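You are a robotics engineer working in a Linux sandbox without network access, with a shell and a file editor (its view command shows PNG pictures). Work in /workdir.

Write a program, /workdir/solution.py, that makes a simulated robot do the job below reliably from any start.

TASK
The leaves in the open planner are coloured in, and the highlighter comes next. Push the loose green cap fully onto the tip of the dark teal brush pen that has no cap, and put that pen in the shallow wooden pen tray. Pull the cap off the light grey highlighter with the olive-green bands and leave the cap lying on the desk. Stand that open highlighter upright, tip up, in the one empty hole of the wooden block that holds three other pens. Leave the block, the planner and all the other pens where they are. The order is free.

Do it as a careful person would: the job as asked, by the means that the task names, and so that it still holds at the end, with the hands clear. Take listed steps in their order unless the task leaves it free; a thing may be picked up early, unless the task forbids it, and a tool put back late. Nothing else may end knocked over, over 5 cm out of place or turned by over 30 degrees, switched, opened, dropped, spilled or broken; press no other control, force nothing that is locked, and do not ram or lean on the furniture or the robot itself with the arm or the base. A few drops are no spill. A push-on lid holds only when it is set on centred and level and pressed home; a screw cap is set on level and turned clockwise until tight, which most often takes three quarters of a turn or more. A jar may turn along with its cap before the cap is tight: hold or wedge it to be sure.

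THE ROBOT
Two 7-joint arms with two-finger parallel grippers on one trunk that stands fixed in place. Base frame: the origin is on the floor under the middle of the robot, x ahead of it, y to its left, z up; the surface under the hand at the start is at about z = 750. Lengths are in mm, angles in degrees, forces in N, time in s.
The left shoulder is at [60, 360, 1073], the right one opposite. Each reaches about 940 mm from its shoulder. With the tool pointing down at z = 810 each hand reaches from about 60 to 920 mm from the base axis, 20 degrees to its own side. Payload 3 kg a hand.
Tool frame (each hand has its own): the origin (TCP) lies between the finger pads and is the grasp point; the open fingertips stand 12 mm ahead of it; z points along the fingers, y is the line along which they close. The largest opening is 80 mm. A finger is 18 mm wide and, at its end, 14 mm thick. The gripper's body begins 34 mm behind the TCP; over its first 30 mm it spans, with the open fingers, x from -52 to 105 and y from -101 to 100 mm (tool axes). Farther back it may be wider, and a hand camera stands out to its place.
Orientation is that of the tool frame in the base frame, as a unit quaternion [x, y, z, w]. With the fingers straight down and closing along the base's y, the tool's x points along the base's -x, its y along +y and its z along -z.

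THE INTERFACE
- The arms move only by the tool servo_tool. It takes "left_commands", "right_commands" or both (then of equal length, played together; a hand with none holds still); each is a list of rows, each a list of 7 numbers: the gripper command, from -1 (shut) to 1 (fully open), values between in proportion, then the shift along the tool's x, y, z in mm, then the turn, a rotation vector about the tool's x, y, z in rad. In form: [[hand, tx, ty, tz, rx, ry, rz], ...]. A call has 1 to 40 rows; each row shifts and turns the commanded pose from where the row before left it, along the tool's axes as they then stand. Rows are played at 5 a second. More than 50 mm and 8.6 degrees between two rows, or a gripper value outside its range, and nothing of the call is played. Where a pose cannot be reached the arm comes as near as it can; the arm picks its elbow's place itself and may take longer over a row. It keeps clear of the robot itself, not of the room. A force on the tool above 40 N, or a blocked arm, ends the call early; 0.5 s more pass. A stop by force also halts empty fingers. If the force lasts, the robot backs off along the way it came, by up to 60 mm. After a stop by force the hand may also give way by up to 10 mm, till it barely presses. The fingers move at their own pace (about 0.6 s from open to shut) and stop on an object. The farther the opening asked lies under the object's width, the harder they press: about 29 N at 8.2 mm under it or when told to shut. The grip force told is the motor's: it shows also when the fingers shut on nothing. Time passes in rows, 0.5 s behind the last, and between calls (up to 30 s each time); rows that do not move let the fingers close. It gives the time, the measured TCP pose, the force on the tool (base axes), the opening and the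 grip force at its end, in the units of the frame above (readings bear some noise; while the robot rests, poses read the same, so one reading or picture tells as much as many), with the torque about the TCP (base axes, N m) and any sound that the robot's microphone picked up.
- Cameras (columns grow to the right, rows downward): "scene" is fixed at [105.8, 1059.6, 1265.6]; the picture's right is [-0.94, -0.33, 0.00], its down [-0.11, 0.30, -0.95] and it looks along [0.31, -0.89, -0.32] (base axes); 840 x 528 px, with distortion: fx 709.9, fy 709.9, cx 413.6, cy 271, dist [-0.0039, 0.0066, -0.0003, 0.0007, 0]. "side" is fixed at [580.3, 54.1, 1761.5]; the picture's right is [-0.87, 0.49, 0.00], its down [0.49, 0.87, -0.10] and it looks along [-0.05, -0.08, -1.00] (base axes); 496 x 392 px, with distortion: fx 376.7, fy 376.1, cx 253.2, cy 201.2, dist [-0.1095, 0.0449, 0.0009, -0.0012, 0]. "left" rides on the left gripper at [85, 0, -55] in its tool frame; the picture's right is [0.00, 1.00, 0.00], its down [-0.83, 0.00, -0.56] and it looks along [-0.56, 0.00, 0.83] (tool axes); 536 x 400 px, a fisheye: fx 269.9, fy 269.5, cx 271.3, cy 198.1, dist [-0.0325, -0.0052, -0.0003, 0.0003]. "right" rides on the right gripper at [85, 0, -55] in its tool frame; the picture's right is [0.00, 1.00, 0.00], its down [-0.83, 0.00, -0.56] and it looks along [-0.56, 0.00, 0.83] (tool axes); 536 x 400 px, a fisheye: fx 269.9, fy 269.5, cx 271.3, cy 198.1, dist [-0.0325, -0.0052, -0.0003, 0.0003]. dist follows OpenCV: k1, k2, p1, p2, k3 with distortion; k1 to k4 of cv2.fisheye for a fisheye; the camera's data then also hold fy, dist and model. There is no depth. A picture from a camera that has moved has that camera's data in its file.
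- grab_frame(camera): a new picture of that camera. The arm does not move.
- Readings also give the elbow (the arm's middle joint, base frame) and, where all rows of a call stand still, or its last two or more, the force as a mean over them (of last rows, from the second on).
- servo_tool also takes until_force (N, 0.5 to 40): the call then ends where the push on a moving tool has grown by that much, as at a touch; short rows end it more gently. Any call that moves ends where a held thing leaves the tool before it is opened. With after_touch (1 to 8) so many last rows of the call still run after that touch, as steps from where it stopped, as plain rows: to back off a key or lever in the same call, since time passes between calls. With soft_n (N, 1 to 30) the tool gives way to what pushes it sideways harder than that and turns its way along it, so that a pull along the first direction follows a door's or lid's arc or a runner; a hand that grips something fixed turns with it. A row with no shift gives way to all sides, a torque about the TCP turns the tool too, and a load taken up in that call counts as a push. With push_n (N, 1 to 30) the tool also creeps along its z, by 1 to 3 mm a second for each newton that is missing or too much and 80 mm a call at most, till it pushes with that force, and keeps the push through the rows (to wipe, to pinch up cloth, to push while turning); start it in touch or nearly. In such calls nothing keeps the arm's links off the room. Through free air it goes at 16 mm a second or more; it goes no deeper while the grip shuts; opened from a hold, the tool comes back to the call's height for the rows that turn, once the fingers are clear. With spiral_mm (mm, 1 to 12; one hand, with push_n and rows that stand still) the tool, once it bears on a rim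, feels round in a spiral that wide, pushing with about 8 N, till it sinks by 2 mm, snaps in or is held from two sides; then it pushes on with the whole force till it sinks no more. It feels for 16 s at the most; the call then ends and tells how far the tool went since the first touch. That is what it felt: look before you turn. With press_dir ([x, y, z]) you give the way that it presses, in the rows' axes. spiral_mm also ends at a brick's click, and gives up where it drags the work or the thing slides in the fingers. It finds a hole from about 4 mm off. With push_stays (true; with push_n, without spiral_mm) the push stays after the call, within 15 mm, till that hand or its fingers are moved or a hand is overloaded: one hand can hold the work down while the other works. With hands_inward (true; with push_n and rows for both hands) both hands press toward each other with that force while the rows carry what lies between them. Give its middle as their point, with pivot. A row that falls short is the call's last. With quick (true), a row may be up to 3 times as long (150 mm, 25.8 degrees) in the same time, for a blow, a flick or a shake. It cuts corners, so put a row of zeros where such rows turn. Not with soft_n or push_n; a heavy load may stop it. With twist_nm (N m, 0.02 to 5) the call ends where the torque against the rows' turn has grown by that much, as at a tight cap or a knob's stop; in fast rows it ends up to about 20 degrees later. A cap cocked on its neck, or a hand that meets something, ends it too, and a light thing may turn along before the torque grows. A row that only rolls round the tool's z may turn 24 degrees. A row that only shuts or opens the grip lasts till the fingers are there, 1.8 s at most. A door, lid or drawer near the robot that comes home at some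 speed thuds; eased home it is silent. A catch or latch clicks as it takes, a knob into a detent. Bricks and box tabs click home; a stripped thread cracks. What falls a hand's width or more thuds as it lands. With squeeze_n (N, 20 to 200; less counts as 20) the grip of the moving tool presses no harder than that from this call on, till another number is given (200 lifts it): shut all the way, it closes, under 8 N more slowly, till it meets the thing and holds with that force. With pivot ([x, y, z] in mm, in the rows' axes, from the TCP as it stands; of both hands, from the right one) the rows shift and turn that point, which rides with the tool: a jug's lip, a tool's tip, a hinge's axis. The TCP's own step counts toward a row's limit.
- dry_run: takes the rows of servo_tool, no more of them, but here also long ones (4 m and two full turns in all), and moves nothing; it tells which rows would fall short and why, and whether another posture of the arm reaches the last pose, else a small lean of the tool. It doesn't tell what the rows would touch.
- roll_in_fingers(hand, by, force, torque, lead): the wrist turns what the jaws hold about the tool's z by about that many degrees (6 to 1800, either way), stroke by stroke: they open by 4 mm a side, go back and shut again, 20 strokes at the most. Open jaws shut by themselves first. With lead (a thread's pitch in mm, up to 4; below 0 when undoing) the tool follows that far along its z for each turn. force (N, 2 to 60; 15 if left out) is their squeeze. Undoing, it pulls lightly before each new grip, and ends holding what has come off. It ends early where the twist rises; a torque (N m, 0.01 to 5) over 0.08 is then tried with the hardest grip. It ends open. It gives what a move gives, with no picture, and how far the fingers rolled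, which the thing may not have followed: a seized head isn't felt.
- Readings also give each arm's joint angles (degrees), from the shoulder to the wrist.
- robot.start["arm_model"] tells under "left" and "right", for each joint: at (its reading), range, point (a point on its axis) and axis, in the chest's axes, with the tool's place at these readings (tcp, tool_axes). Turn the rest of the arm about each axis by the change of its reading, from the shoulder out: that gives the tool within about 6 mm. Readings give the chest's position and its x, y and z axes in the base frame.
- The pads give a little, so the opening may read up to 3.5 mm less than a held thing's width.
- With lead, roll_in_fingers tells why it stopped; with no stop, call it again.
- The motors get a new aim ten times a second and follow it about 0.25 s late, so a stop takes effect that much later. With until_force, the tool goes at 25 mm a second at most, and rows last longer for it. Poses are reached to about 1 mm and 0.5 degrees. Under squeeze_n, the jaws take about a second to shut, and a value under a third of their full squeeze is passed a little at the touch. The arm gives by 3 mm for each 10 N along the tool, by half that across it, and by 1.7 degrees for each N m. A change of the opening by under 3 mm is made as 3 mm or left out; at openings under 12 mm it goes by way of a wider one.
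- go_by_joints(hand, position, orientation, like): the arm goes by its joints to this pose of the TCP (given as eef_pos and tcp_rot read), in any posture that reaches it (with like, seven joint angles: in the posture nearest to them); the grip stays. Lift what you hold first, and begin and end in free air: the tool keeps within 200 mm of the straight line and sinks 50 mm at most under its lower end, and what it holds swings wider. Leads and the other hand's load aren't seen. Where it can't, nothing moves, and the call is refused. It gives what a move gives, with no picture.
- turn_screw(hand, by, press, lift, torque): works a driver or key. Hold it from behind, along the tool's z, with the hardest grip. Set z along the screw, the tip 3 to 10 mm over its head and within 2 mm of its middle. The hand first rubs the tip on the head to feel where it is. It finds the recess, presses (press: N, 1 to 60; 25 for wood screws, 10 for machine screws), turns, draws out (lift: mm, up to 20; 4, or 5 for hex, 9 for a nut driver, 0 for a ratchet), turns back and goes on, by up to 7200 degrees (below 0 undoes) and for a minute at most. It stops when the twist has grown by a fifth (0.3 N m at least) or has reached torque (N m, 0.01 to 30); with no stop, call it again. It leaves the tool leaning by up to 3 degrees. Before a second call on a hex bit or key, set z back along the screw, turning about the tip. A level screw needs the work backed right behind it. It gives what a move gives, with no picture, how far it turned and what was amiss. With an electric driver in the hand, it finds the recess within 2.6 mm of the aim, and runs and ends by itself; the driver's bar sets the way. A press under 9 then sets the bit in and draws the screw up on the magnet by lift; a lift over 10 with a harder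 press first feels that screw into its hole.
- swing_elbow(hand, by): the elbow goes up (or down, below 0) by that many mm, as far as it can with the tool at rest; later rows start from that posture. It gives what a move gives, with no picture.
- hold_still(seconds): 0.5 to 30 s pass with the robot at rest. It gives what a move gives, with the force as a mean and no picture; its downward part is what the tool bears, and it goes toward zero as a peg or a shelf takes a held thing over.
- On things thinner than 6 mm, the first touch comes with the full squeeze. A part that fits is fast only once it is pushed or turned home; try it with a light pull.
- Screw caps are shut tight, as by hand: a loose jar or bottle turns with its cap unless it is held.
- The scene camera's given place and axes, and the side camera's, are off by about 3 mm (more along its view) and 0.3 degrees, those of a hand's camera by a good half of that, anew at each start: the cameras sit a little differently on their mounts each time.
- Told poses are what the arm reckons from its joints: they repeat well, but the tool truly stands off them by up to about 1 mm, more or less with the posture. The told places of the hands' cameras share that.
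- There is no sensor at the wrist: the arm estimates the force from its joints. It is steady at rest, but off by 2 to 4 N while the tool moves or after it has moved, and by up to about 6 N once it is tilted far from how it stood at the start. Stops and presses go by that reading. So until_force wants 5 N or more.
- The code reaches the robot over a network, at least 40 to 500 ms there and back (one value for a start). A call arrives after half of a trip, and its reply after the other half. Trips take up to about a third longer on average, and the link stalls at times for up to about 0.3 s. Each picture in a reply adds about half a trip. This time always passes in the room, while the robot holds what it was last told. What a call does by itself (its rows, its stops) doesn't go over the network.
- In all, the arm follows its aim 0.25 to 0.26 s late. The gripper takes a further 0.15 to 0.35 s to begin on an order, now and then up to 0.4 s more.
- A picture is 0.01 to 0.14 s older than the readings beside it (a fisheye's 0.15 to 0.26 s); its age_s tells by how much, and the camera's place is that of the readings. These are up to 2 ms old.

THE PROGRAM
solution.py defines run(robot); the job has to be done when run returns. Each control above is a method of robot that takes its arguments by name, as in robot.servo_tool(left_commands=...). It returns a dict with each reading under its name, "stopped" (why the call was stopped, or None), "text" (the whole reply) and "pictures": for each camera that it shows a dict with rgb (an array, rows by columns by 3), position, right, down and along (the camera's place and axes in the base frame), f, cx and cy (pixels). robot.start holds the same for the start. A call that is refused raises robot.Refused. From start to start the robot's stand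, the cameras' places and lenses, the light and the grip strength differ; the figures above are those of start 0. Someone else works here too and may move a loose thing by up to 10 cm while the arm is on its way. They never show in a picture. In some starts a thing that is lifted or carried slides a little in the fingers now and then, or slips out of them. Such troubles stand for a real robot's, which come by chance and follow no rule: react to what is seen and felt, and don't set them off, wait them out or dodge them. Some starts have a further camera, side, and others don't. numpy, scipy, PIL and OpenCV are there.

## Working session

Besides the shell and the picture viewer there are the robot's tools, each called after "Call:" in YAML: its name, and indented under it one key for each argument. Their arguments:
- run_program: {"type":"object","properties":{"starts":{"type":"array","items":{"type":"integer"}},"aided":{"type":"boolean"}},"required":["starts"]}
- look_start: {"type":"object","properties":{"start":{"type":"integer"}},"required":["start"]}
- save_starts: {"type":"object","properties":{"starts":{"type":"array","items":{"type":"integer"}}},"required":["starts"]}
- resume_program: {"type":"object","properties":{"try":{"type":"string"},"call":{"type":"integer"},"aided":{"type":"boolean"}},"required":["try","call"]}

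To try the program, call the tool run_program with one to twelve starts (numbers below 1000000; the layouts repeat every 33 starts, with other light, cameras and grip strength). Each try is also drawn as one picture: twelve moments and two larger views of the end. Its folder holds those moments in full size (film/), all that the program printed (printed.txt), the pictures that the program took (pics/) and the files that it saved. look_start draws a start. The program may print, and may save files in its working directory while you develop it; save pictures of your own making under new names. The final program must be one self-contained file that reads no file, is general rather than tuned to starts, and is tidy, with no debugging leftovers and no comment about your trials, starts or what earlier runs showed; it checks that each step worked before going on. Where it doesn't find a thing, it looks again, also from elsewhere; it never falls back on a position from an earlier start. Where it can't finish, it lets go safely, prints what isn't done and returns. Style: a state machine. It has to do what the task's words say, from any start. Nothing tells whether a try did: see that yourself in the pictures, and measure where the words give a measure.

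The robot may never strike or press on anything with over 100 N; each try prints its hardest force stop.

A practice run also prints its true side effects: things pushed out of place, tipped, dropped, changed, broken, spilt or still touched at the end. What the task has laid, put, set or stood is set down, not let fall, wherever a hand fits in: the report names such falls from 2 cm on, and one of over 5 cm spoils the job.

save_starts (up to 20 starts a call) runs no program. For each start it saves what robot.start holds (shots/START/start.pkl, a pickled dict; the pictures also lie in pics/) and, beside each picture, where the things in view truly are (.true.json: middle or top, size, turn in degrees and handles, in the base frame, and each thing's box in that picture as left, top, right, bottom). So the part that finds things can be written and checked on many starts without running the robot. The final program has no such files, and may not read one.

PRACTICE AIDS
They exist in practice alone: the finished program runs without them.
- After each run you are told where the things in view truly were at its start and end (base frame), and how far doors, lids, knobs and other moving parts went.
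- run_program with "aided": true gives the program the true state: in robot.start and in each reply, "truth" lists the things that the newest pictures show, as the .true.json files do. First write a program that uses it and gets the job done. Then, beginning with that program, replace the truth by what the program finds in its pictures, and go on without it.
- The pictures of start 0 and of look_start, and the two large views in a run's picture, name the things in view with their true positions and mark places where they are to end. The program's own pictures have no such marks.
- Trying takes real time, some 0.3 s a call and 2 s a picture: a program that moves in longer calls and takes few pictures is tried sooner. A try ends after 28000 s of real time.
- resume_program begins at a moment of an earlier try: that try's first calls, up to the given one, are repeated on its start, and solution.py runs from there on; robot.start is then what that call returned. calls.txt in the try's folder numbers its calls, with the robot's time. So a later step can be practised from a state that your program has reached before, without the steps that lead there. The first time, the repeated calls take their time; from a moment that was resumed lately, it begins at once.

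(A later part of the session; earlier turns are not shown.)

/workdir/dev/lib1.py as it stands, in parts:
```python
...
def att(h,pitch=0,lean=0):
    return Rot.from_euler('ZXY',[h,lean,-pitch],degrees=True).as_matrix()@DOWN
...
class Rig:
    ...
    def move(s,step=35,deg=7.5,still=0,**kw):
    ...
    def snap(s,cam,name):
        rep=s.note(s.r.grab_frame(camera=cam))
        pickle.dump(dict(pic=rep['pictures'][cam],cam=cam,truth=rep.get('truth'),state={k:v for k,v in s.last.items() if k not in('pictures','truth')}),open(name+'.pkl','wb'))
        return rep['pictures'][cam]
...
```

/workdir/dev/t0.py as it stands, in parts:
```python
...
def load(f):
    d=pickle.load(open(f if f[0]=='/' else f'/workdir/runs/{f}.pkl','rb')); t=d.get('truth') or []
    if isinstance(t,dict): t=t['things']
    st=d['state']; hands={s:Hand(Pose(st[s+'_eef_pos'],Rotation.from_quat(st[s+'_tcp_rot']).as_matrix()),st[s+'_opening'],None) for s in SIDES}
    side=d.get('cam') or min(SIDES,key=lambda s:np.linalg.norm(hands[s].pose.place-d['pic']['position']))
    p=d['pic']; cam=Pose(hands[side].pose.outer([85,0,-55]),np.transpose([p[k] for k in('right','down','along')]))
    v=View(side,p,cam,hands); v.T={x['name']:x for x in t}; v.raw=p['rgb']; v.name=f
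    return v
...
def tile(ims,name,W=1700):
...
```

View /workdir/start0/pics/000_scene.png

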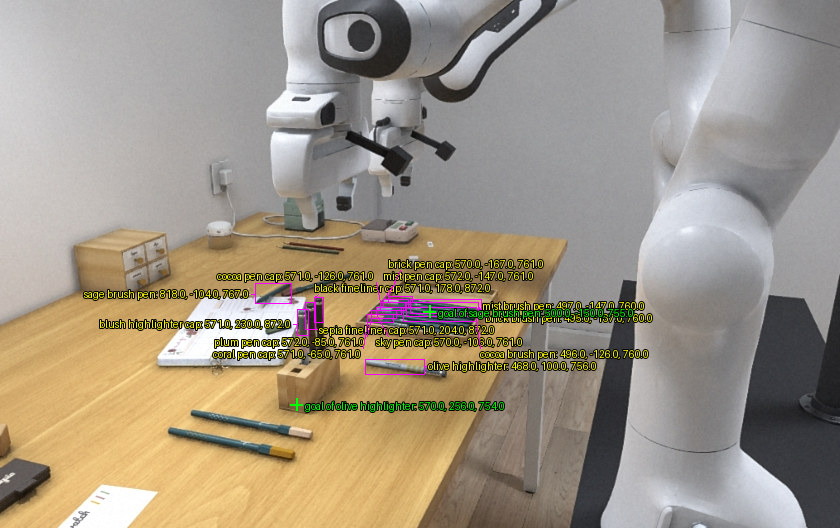

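View /workdir/runs/011_start7/film.png

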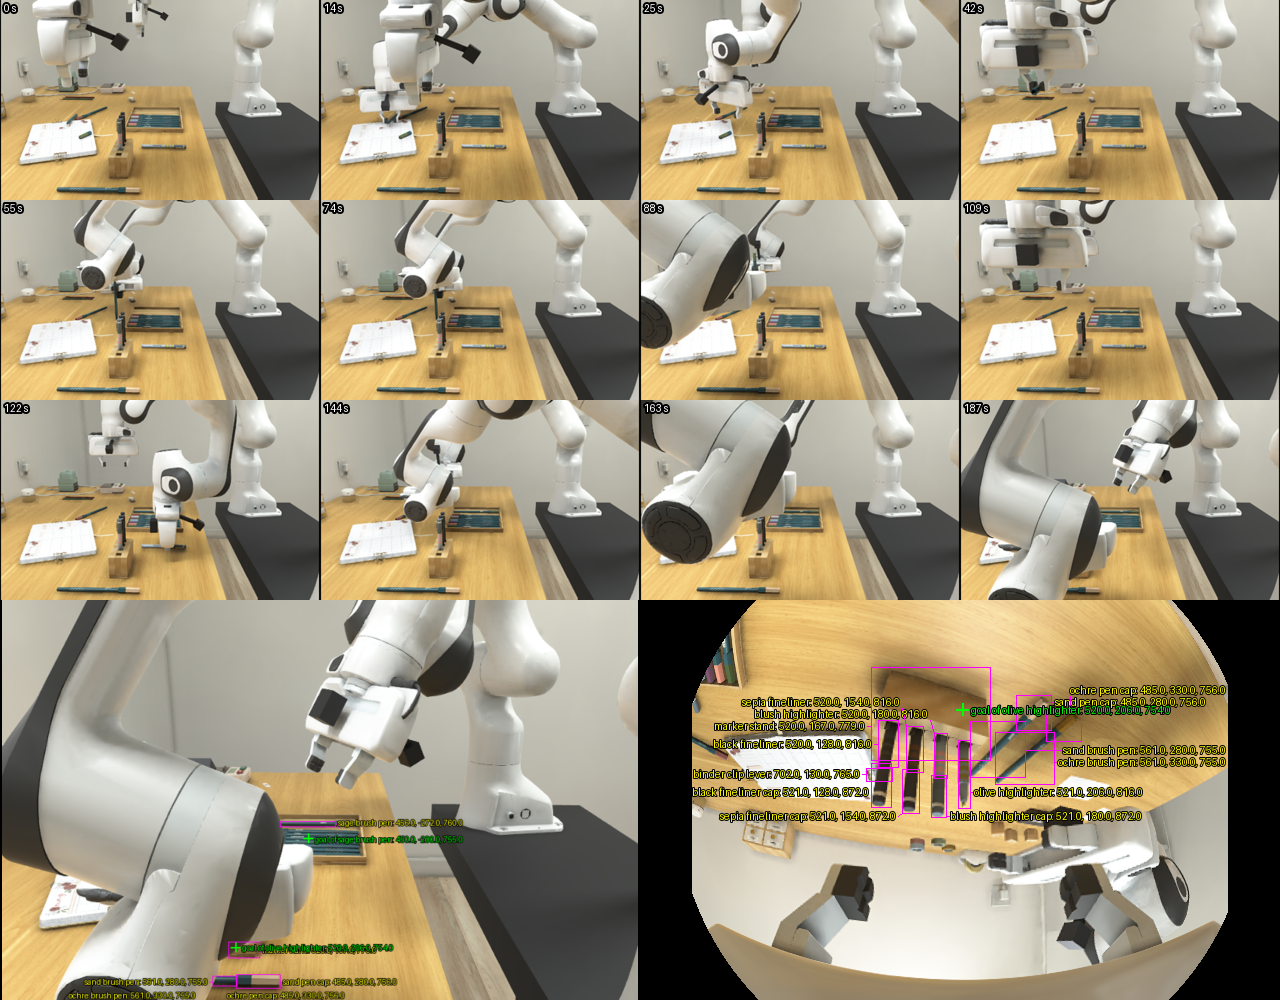

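```bash
cd /workdir && cat runs/011_start7/printed.txt | cut -c1-170 | head -120; cat > dev/q1.py <<'E'
from t0 import *
ims=[]
for k in (6,7):
  for f in ('ovL','ovR','pen_far'):
    v=load(f'011_start{k}/{f}'); ims.append(np.ascontiguousarray(v.raw[:,:,::-1]))
tile(ims,'a')
E
cd dev && python3 q1.py
```

```text
 mv 1.7 l [ 560.  170. 1020.] err [ 0.1  0.  -0.2] 0.0 F [0.9, -0.7, -0.1] o 80.2 q [ 11   1  10 125   0  54  21]
 mv 1.7 r [ 600. -180. 1020.] err [ 0.1  0.5 -0.4] 0.0 F [0.8, 0.0, 0.1] o 80.2 q [  9   7   9 118  -1  55  19]
olive highlighter cap False
sage brush pen True
olive highlighter True
 mv 3.6 l [ 520.  330. 1000.] err [0.1 0.2 0.3] 0.2 F [0.4, -1.3, -1.1] o 80.2 q [  3  -9   1 141   0  49   3]
 mv 6.5 r [ 740. -193.  930.] err [0.1 0.2 0. ] 0.2 F [-0.6, -0.3, 0.1] o 80.2 q [16 35 -2 89  2 56 90]
 mv 8.0 r [ 771. -169.  842.] err [-0.6 -0.3 -0.3] 0.3 F [0.4, -0.4, -0.6] o 80.2 q [16 49 -2 78  2 52 91]
 mv 9.3 r [ 761. -124.  802.] err [ 0.6 -0.2  0.1] 0.2 F [1.2, -1.2, 0.2] o 24.3 q [15 54  3 76  7 50 89]
 mv 10.4 r [ 761. -122.  784.] err [ 0.7 -0.3 -0.4] 0.3 F [2.5, 0.8, -0.7] o 24.3 q [15 56  3 76  7 48 89]
STOP stopped in row 10 (right hand): the force on the t
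 mv 12.9 r [ 760. -120.  773.] err [-0.2  0.6  5.1] 0.3 F [-0.2, -0.4, 2.6] o 24.3 q [16 56  3 76  7 47 89]
 mv 13.7 r [ 760. -120.  778.] err [-0.   0.  -0.3] 0.0 F [-0.2, -0.4, 2.3] o 24.3 q [16 56  3 76  7 47 89]
 jaws right 0 9.1 26.3 [0.4, -0.1, -0.7] None
in hand [-36.5   0.3   6.2]
 mv 17.8 r [ 760. -120.  818.] err [-0.1 -0.2 -0.3] 0.0 F [0.8, 0.2, 0.0] o 9.1 q [15 52  3 77  8 50 89]
   TRUTH sage brush pen ([767.0, -155.0, 807.0], 18.0, 82)
 mv 20.2 r [ 620. -300.  960.] err [-0.5  0.1 -0.6] 0.3 F [2.4, -0.3, -1.4] o 9.1 q [ 13  10  -7 123   2  46  95]
 mv 24.0 l [651. -37. 930.] err [-0.4 -0.2 -0.4] 0.2 F [0.3, 0.3, -1.1] o 80.2 q [ 19  39  19  86 -14  58 -77]
 mv 25.5 l [663. -15. 842.] err [-0.2  0.4 -0.2] 0.2 F [0.4, 0.4, 0.0] o 80.2 q [ 18  46  17  87 -16  50 -78]
 mv 26.8 l [672.   2. 797.] err [-0.2 -0.4  0.4] 0.4 F [-0.6, -0.6, -1.3] o 24.3 q [ 17  50  16  86 -17  46 -80]
 mv 27.8 l [672.   2. 779.] err [ 0.3 -0.3  0.1] 0.1 F [0.5, -0.8, -0.8] o 24.3 q [ 18  52  16  85 -18  45 -79]
STOP stopped in row 7 (left hand): the force on the too
 mv 29.8 l [672.   2. 768.] err [0.4 0.2 6.6] 0.2 F [0.3, -0.6, -0.7] o 24.3 q [ 18  53  16  85 -18  45 -79]
 mv 30.6 l [673.   3. 775.] err [ 0.1  0.  -0.3] 0.1 F [0.5, -0.7, -1.4] o 24.3 q [ 18  53  16  85 -18  45 -79]
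 jaws left 0 12.2 27.0 [0.5, -0.1, -0.4] None
in hand [-5.5 -0.3  7.8]
 mv 34.0 l [673.   3. 815.] err [-0.7 -0.5  0.9] 0.0 F [0.6, -0.6, -1.5] o 12.2 q [ 17  48  16  87 -17  47 -79]
   TRUTH sage pen cap ([670.0, -2.0, 808.0], 151.0, 90)
 mv 35.8 l [672.   2. 966.] err [ 1.   0.2 -0.7] 0.1 F [1.2, -1.3, -1.3] o 12.2 q [ 15  36  20  85 -13  62 -81]
 mv 42.0 l [ 580.  280. 1000.] err [-0.2  0.2 -1.2] 0.3 F [1.4, -0.8, -1.2] o 12.2 q [ 16   1  -7 128   0  50  98]
 mv 45.3 l [ 580.  250. 1010.] err [ 0.5 -0.1  0.6] 0.2 F [1.1, -2.5, 1.2] o 12.2 q [ -3  20 -10 124  82 100  35]
 mv 45.3 r [ 620. -300.  940.] err [-0.2 -0.8  0.6] 0.2 F [3.8, -1.5, 1.0] o 9.1 q [-19  35   3 111  76  98  33]
 mv 46.7 r [ 605. -206.  886.] err [-0.   0.1 -0.9] 0.2 F [2.8, -1.1, 1.8] o 9.1 q [-13  39   8 115  82  89  27]
   TRUTH sage brush pen ([604.0, -200.0, 848.0], 30.0, 0)
STOP stopped in row 13 (right hand): the force on the t
 mv 49.9 r [ 605. -206.  872.] err [-0.2  0.4  4.3] 0.2 F [3.0, -1.9, 3.8] o 9.1 q [-13  40   8 114  81  88  26]
tip [ 604.66225839 -199.51737284  929.27500273]
 mv 52.9 l [ 604. -122. 1009.] err [-0.7 -0.6  0.3] 0.2 F [0.1, -0.6, 0.3] o 11.8 q [ 22  32   9 105 110  67  38]
 mv 54.6 l [ 604. -192.  975.] err [0.4 0.  0.3] 0.2 F [0.4, -2.5, 0.6] o 11.8 q [ 27  42  11  94 112  62  37]
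 mv 55.4 l [ 604. -192.  975.] err [ 0.5  0.5 -0.8] 0.4 F [0.5, -2.6, 0.8] o 11.8 q [ 26  42  11  94 112  62  37]
   TRUTH sage brush pen ([604.0, -200.0, 840.0], 30.0, 0)
   TRUTH sage pen cap ([605.0, -199.0, 970.0], 1.0, 0)
truth off [-1. -1.  0.]
 mv 56.4 l [ 604. -192.  962.] err [-1.1 -0.5  0.4] 0.0 F [1.2, -2.1, 0.4] o 11.8 q [ 26  43  11  94 112  62  36]
   TRUTH sage brush pen ([604.0, -201.0, 840.0], 30.0, 0)
   TRUTH sage pen cap ([604.0, -200.0, 958.0], 1.0, 0)
STOP stopped in row 31 (left hand): the force on the to
 mv 63.5 l [ 604. -192.  917.] err [ 0.3 -1.1  3.7] 0.0 F [0.9, -3.2, 0.9] o 11.8 q [ 26  48  11  91 112  63  33]
   TRUTH sage brush pen ([604.0, -201.0, 840.0], 30.0, 0)
   TRUTH sage pen cap ([605.0, -201.0, 916.0], 1.0, 0)
 jaws left 26 25.8 0.1 [1.0, -3.4, 0.2] None
 mv 66.7 l [ 605. -193.  960.] err [-1.3  1.  -1. ] 0.0 F [0.4, -2.1, 0.1] o 25.8 q [ 26  43  12  94 112  61  36]
 jaws left 0 0.0 20.7 [0.0, -2.5, 0.1] None
 mv 69.5 l [ 604. -199.  960.] err [0.  0.2 0.8] 0.0 F [1.2, -2.9, -0.3] o 0.0 q [ 26  44  12  92 112  61  36]
   TRUTH sage brush pen ([604.0, -201.0, 840.0], 30.0, 0)
   TRUTH sage pen cap ([605.0, -201.0, 916.0], 1.0, 0)
STOP stopped in row 14 (left hand): the force on the to
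 mv 73.1 l [ 604. -198.  941.] err [-0.3 -0.6  8. ] 0.0 F [0.7, -2.3, 2.3] o 0.0 q [ 26  45  12  92 112  61  35]
 mv 74.3 l [ 604. -199.  948.] err [0.  0.  0.7] 0.0 F [0.7, -2.2, 4.4] o 0.0 q [ 26  45  12  92 112  61  35]
 mv 75.5 l [ 604. -199.  948.] err [ 0.1 -0.2  0.8] 0.2 F [0.6, -1.9, 6.3] o 0.0 q [ 26  45  12  92 112  61  35]
 mv 76.6 l [ 604. -199.  948.] err [0.  0.  0.8] 0.2 F [0.7, -1.9, 6.3] o 0.0 q [ 26  45  12  92 112  61  35]
 mv 77.8 l [ 604. -199.  948.] err [0.1 0.1 0.7] 0.2 F [0.6, -2.2, 7.9] o 0.0 q [ 26  45  12  92 112  61  35]
 mv 79.0 l [ 604. -199.  948.] err [ 0.2 -0.3  0.5] 0.1 F [0.6, -1.8, 9.5] o 0.0 q [ 26  45  12  92 112  61  35]
 mv 80.2 l [ 604. -200.  947.] err [0.  0.3 0.7] 0.2 F [0.4, -1.8, 11.1] o 0.0 q [ 26  45  12  92 112  61  35]
 mv 81.3 l [ 604. -199.  947.] err [0.  0.  0.8] 0.0 F [0.4, -1.9, 11.0] o 0.0 q [ 26  45  12  92 112  61  35]
 mv 82.5 l [ 604. -199.  947.] err [0.  0.  0.7] 0.1 F [0.4, -1.8, 12.7] o 0.0 q [ 26  46  12  92 112  61  35]
 mv 83.5 l [ 604. -199.  968.] err [-0.1  0.6 -6.3] 0.4 F [0.5, -2.9, -0.5] o 0.0 q [ 26  44  12  92 112  60  36]
   TRUTH sage brush pen ([604.0, -201.0, 840.0], 30.0, 0)
   TRUTH sage pen cap ([605.0, -201.0, 916.0], 1.0, 0)
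 mv 85.0 l [ 604.  -72. 1009.] err [ 0.5 -0.7 -0.7] 0.0 F [0.7, -2.5, 0.3] o 0.0 q [ 16  29  10 110 106  70  38]
 mv 87.5 l [ 580.  250. 1010.] err [0.9 0.  0.4] 0.1 F [0.8, -2.5, -0.4] o 0.0 q [ -5  20  -7 124  82  99  36]
 mv 87.5 r [ 620. -300.  940.] err [-0.5  0.4 -0.5] 0.0 F [2.2, -2.2, 1.1] o 9.1 q [-20  35   4 111  75  97  33]
 mv 90.7 l [ 580.  280. 1000.] err [0.  0.5 0.5] 0.3 F [1.3, -1.6, -0.9] o 79.4 q [ 12   1  -3 128   0  50  98]
 mv 90.7 r [ 620. -300.  960.] err [-0.7 -0.9  0.4] 0.4 F [1.1, 0.8, 1.1] o 9.1 q [ 12  10  -6 123   1  46  95]
 mv 93.7 r [ 510. -272.  961.] err [0.  0.7 0. ] 0.3 F [2.9, 1.0, -0.6] o 9.1 q [ 13  -6  -1 143   0  43  12]
 mv 95.2 r [ 418. -272.  857.] err [-0.2 -0.9  0.7] 0.2 F [1.2, -0.8, 0.0] o 9.1 q [ 14  -3   0 162   0  21  13]
 mv 96.8 r [ 418. -272.  783.] err [ 0.4  0.1 -0.3] 0.1 F [0.6, 0.1, 0.7] o 9.1 q [ 14  13   0 160  -1   7  14]
STOP stopped in row 19 (right hand): the force on the t
 mv 101.2 r [ 418. -272.  763.] err [ 0.8 -0.   4.2] 0.2 F [1.0, -0.4, 0.5] o 9.1 q [ 14  17   0 159  -1   4  14]
 jaws right 22 22.4 0.0 [0.7, 0.4, -0.5] None
 mv 104.4 r [ 419. -272.  807.] err [-0.9  0.1  0.2] 0.0 F [1.0, 0.1, -0.4] o 22.4 q [ 14   8   0 161   0  11  14]
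 mv 105.9 r [ 510. -272.  931.] err [ 0.1 -0.2 -0.1] 0.3 F [1.0, 0.9, -1.0] o 79.8 q [ 12  -2  -1 145   0  38  11]
   TRUTH sage brush pen ([456.0, -272.0, 760.0], 90.0, 90)
   TRUTH sage pen cap ([379.0, -273.0, 761.0], 91.0, 91)
 mv 109.1 r [ 620. -300.  960.] err [0.5 0.3 0. ] 0.2 F [1.6, -0.1, 0.4] o 79.8 q [ 12  11  -6 122   2  47  95]
 mv 112.1 l [458.  50. 930.] err [-0.2 -0.9 -0.1] 0.2 F [1.3, 0.2, -1.7] o 79.4 q [ 26   5  12 136  -2  39  39]
 mv 113.4 l [433.  50. 831.] err [-0.3  0.5 -0.4] 0.3 F [0.6, -0.3, -1.1] o 79.4 q [ 28  16  11 140  -7  25  45]
 mv 115.2 l [400.  50. 786.] err [ 0.5 -0.3  0.9] 0.3 F [0.7, -1.2, -1.2] o 23.6 q [ 31  21   9 143 -11  17  50]
 mv 116.3 l [400.  50. 768.] err [-0.6 -0.2  0.1] 0.5 F [0.6, -1.6, -1.5] o 23.6 q [ 33  24   7 143 -12  13  52]
STOP stopped in row 9 (left hand): the force on the too
 mv 118.6 l [400.  50. 757.] err [-0.3 -0.1  5.1] 0.3 F [1.3, -0.2, 0.0] o 23.6 q [ 33  25   7 142 -13  13  52]
 mv 119.4 l [400.  50. 762.] err [ 0.1 -0.1 -0.4] 0.0 F [1.4, -0.3, 0.1] o 23.6 q [ 33  25   7 142 -13  13  52]
 jaws left 0 9.9 27.1 [1.3, -0.5, -0.2] None
in hand [-18.2   0.3   6. ]
 mv 123.4 l [400.  50. 802.] err [ 0.1  0.9 -0.1] 0.0 F [0.9, -0.2, -2.3] o 9.9 q [ 31  18  10 144 -10  18  49]
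   TRUTH olive highlighter ([418.0, 51.0, 796.0], -90.0, 90)
 mv 125.2 l [400.  51. 992.] err [-0.5 -0.8  0.6] 0.0 F [0.9, -1.3, -3.1] o 9.9 q [ 28  -9  14 141   3  48  40]
 mv 128.5 l [ 580.  280. 1000.] err [-0.2  0.6  0.5] 0.2 F [0.6, -0.4, -0.6] o 9.9 q [  7   1   2 128   0  51  99]
 mv 131.9 l [ 580.  250. 1010.] err [0.6 0.1 0. ] 0.3 F [0.7, -1.7, 0.9] o 9.9 q [-10  20  -2 124  81  98  35]
 mv 131.9 r [ 620. -300.  940.] err [ 0.8 -0.7  0.1] 0.3 F [3.1, -0.7, 1.4] o 29.6 q [-20  35   5 111  75  97  34]
 mv 135.1 l [ 605. -200. 1005.] err [-1.1  0.6  1.3] 0.2 F [0.5, -1.4, 0.5] o 9.9 q [ 22  40  17  94 110  57  39]
 mv 136.4 l [ 605. -200.  875.] err [-0.2 -1.3  1.1] 0.5 F [0.7, -1.1, 1.3] o 9.9 q [ 24  55  15  86 110  62  30]
 mv 137.4 r [ 605. -260.  913.] err [ 0.1  0.5 -0.8] 0.2 F [2.3, -2.5, 1.6] o 29.6 q [-18  36   6 115  77  93  30]
   TRUTH olive highlighter ([605.0, -208.0, 858.0], 0.0, 0)
   TRUTH olive highlighter cap ([604.0, -207.0, 914.0], 0.0, 0)
 mv 139.0 r [ 605. -210.  913.] err [ 0.2 -0.3  0.4] 0.2 F [2.5, -2.9, 0.4] o 29.6 q [-15  35   9 117  81  89  29]
 jaws right 0 12.2 26.3 [0.8, -1.8, 2.5] None
    heard: pop
 mv 143.8 r [ 604. -210.  927.] err [ 1.   0.3 -0.8] 0.2 F [3.1, -2.0, 0.6] o 12.2 q [-15  33   9 117  81  89  31]
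 mv 145.2 r [ 606. -210.  953.] err [-0.3 -0.2  0.5] 0.2 F [3.1, 0.1, 1.4] o 12.2 q [-15  30  10 118  82  90  33]
   TRUTH olive highlighter ([605.0, -208.0, 858.0], 0.0, 0)
   TRUTH olive highlighter cap ([605.0, -208.0, 954.0], 0.0, 0)
 mv 146.8 l [ 605. -200. 1015.] err [0.4 0.7 0.2] 0.0 F [1.6, -1.8, 0.3] o 9.9 q [ 22  39  18  93 109  57  40]
 mv 146.8 r [ 620. -300.  960.] err [ 0.1  0.2 -0.5] 0.4 F [3.9, -1.4, 2.3] o 12.2 q [-21  33   6 112  75  97  35]
 mv 150.4 l [ 520.  296. 1020.] err [ 0.2 -1.6 -1.7] 0.2 F [0.6, -2.5, 0.3] o 9.9 q [-14  13  -6 133  75 102  33]
 mv 150.4 r [ 620. -300.  960.] err [-0.4  0.3 -0.3] 0.4 F [1.0, -0.8, -0.4] o 12.2 q [ 10  10  -4 123   1  47  96]
 mv 153.7 r [ 605. -200.  850.] err [-0.4  0.5  0.4] 0.2 F [1.1, 0.7, 1.5] o 12.2 q [  6  23  10 124  -7  34  21]
 mv 155.2 r [ 605. -200.  772.] err [-0.1 -0.8 -0.1] 0.4 F [2.1, -1.0, -0.2] o 12.2 q [  8  34   8 121 -10  26  23]
STOP stopped in row 13 (right hand): the force on the t
```

View /workdir/view/a.png

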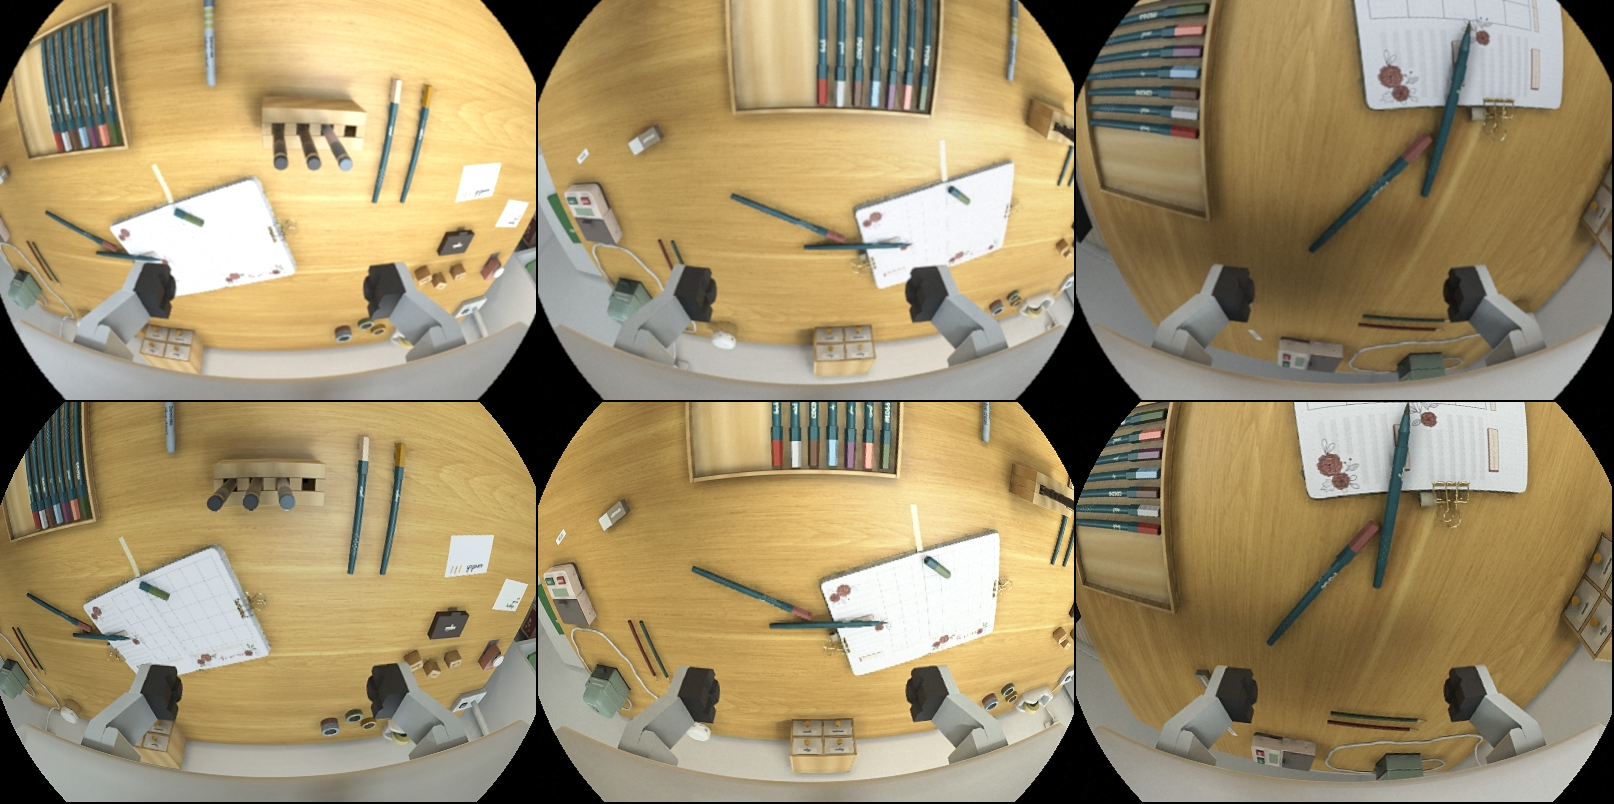

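```bash
cd /workdir && python3 - <<'E'
import pickle
d=pickle.load(open('shots/0/start.pkl','rb'))
for s in('left','right'):
    m=d['arm_model'][s]
    print(s,[ (j['range']) for j in (m['joints'] if 'joints' in m else [])] , m.keys())
print(d.keys()); print(d['pictures']['left'].keys())
E
cat > dev/ex6.py <<'E'
def job(robot):
    g=Rig(robot)
    g.move(left=([540,170,1000],att(180,22)),right=([540,-170,1000],att(180,22)),still=1)
    g.snap('left','s1L');g.snap('right','s1R')
    g.move(left=([720,150,970],att(180,12)),right=([720,-150,970],att(180,12)),still=1)
    g.snap('left','s2L');g.snap('right','s2R')
    off=np.array(g.truth["marker stand's hole"]['top'])-[570,256,0]; off[2]=0
    g.move(left=(off+[600,330,950],att(180)),right=([770,-130+off[1],930],att(107)),still=1)
    g.snap('left','c_other');g.snap('right','c_pen')
    g.move(left=(off+[570,250,970],att(180,10)),right=(off+[700,-210,930],att(60+30)),still=1)
    g.snap('left','c_block');g.snap('right','c_rose')
    g.move(left=([540,330,1000],att(180)),right=([640,-190,960],att(90,22)),still=1)
    g.snap('right','c_spot')
def run(robot):
    import traceback
    try: job(robot)
    except Exception: print(traceback.format_exc())
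    print(' '*1500)
E
cat dev/lib1.py dev/ex6.py > solution.py && python3 dev/mock.py solution.py | cut -c1-100 | head -12
```

```text
left [] dict_keys(['at', 'range', 'point', 'axis', 'slides', 'tcp', 'tool_axes'])
right [] dict_keys(['at', 'range', 'point', 'axis', 'slides', 'tcp', 'tool_axes'])
dict_keys(['stopped', 'text', 'time_s', 'left_eef_pos', 'left_tcp_rot', 'left_force', 'left_moment', 'left_opening', 'left_finger_force', 'left_joint angles', 'left_elbow', 'right_eef_pos', 'right_tcp_rot', 'right_force', 'right_moment', 'right_opening', 'right_finger_force', 'right_joint angles', 'right_elbow', 'chest position', 'chest axes', 'pictures', 'arm_model'])
dict_keys(['position', 'right', 'down', 'along', 'f', 'cx', 'cy', 'fy', 'dist', 'model', 'age_s', 'rgb'])
 mv 0.0 l [ 540.  170. 1000.] err [-0.  0.  0.] 0.0 F [0.0, 0.0, 0.0] o 80 q [  4 -16   6 139   2  5
 mv 0.0 r [ 540. -170. 1000.] err [-0. -0.  0.] 0.0 F [0.0, 0.0, 0.0] o 80 q [ 18   5   5 124   0  5
 mv 0.0 l [720. 150. 970.] err [-0. -0.  0.] 0.0 F [0.0, 0.0, 0.0] o 80 q [  4 -16   6 139   2  57  
 mv 0.0 r [ 720. -150.  970.] err [-0.  0.  0.] 0.0 F [0.0, 0.0, 0.0] o 80 q [ 18   5   5 124   0  5
 mv 0.0 l [600. 330. 950.] err [-0. -0.  0.] 0.0 F [0.0, 0.0, 0.0] o 80 q [  4 -16   6 139   2  57  
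 mv 0.0 r [ 770. -130.  930.] err [-0.  0.  0.] 0.0 F [0.0, 0.0, 0.0] o 80 q [ 18   5   5 124   0  5
 mv 0.0 l [570. 250. 970.] err [-0. -0.  0.] 0.0 F [0.0, 0.0, 0.0] o 80 q [  4 -16   6 139   2  57  
 mv 0.0 r [ 700. -210.  930.] err [-0.  0.  0.] 0.0 F [0.0, 0.0, 0.0] o 80 q [ 18   5   5 124   0  5
 mv 0.0 l [ 540.  330. 1000.] err [-0.  0.  0.] 0.0 F [0.0, 0.0, 0.0] o 80 q [  4 -16   6 139   2  5
 mv 0.0 r [ 640. -190.  960.] err [-0.  0.  0.] 0.0 F [0.0, 0.0, 0.0] o 80 q [ 18   5   5 124   0  5
                                                                                                    
```

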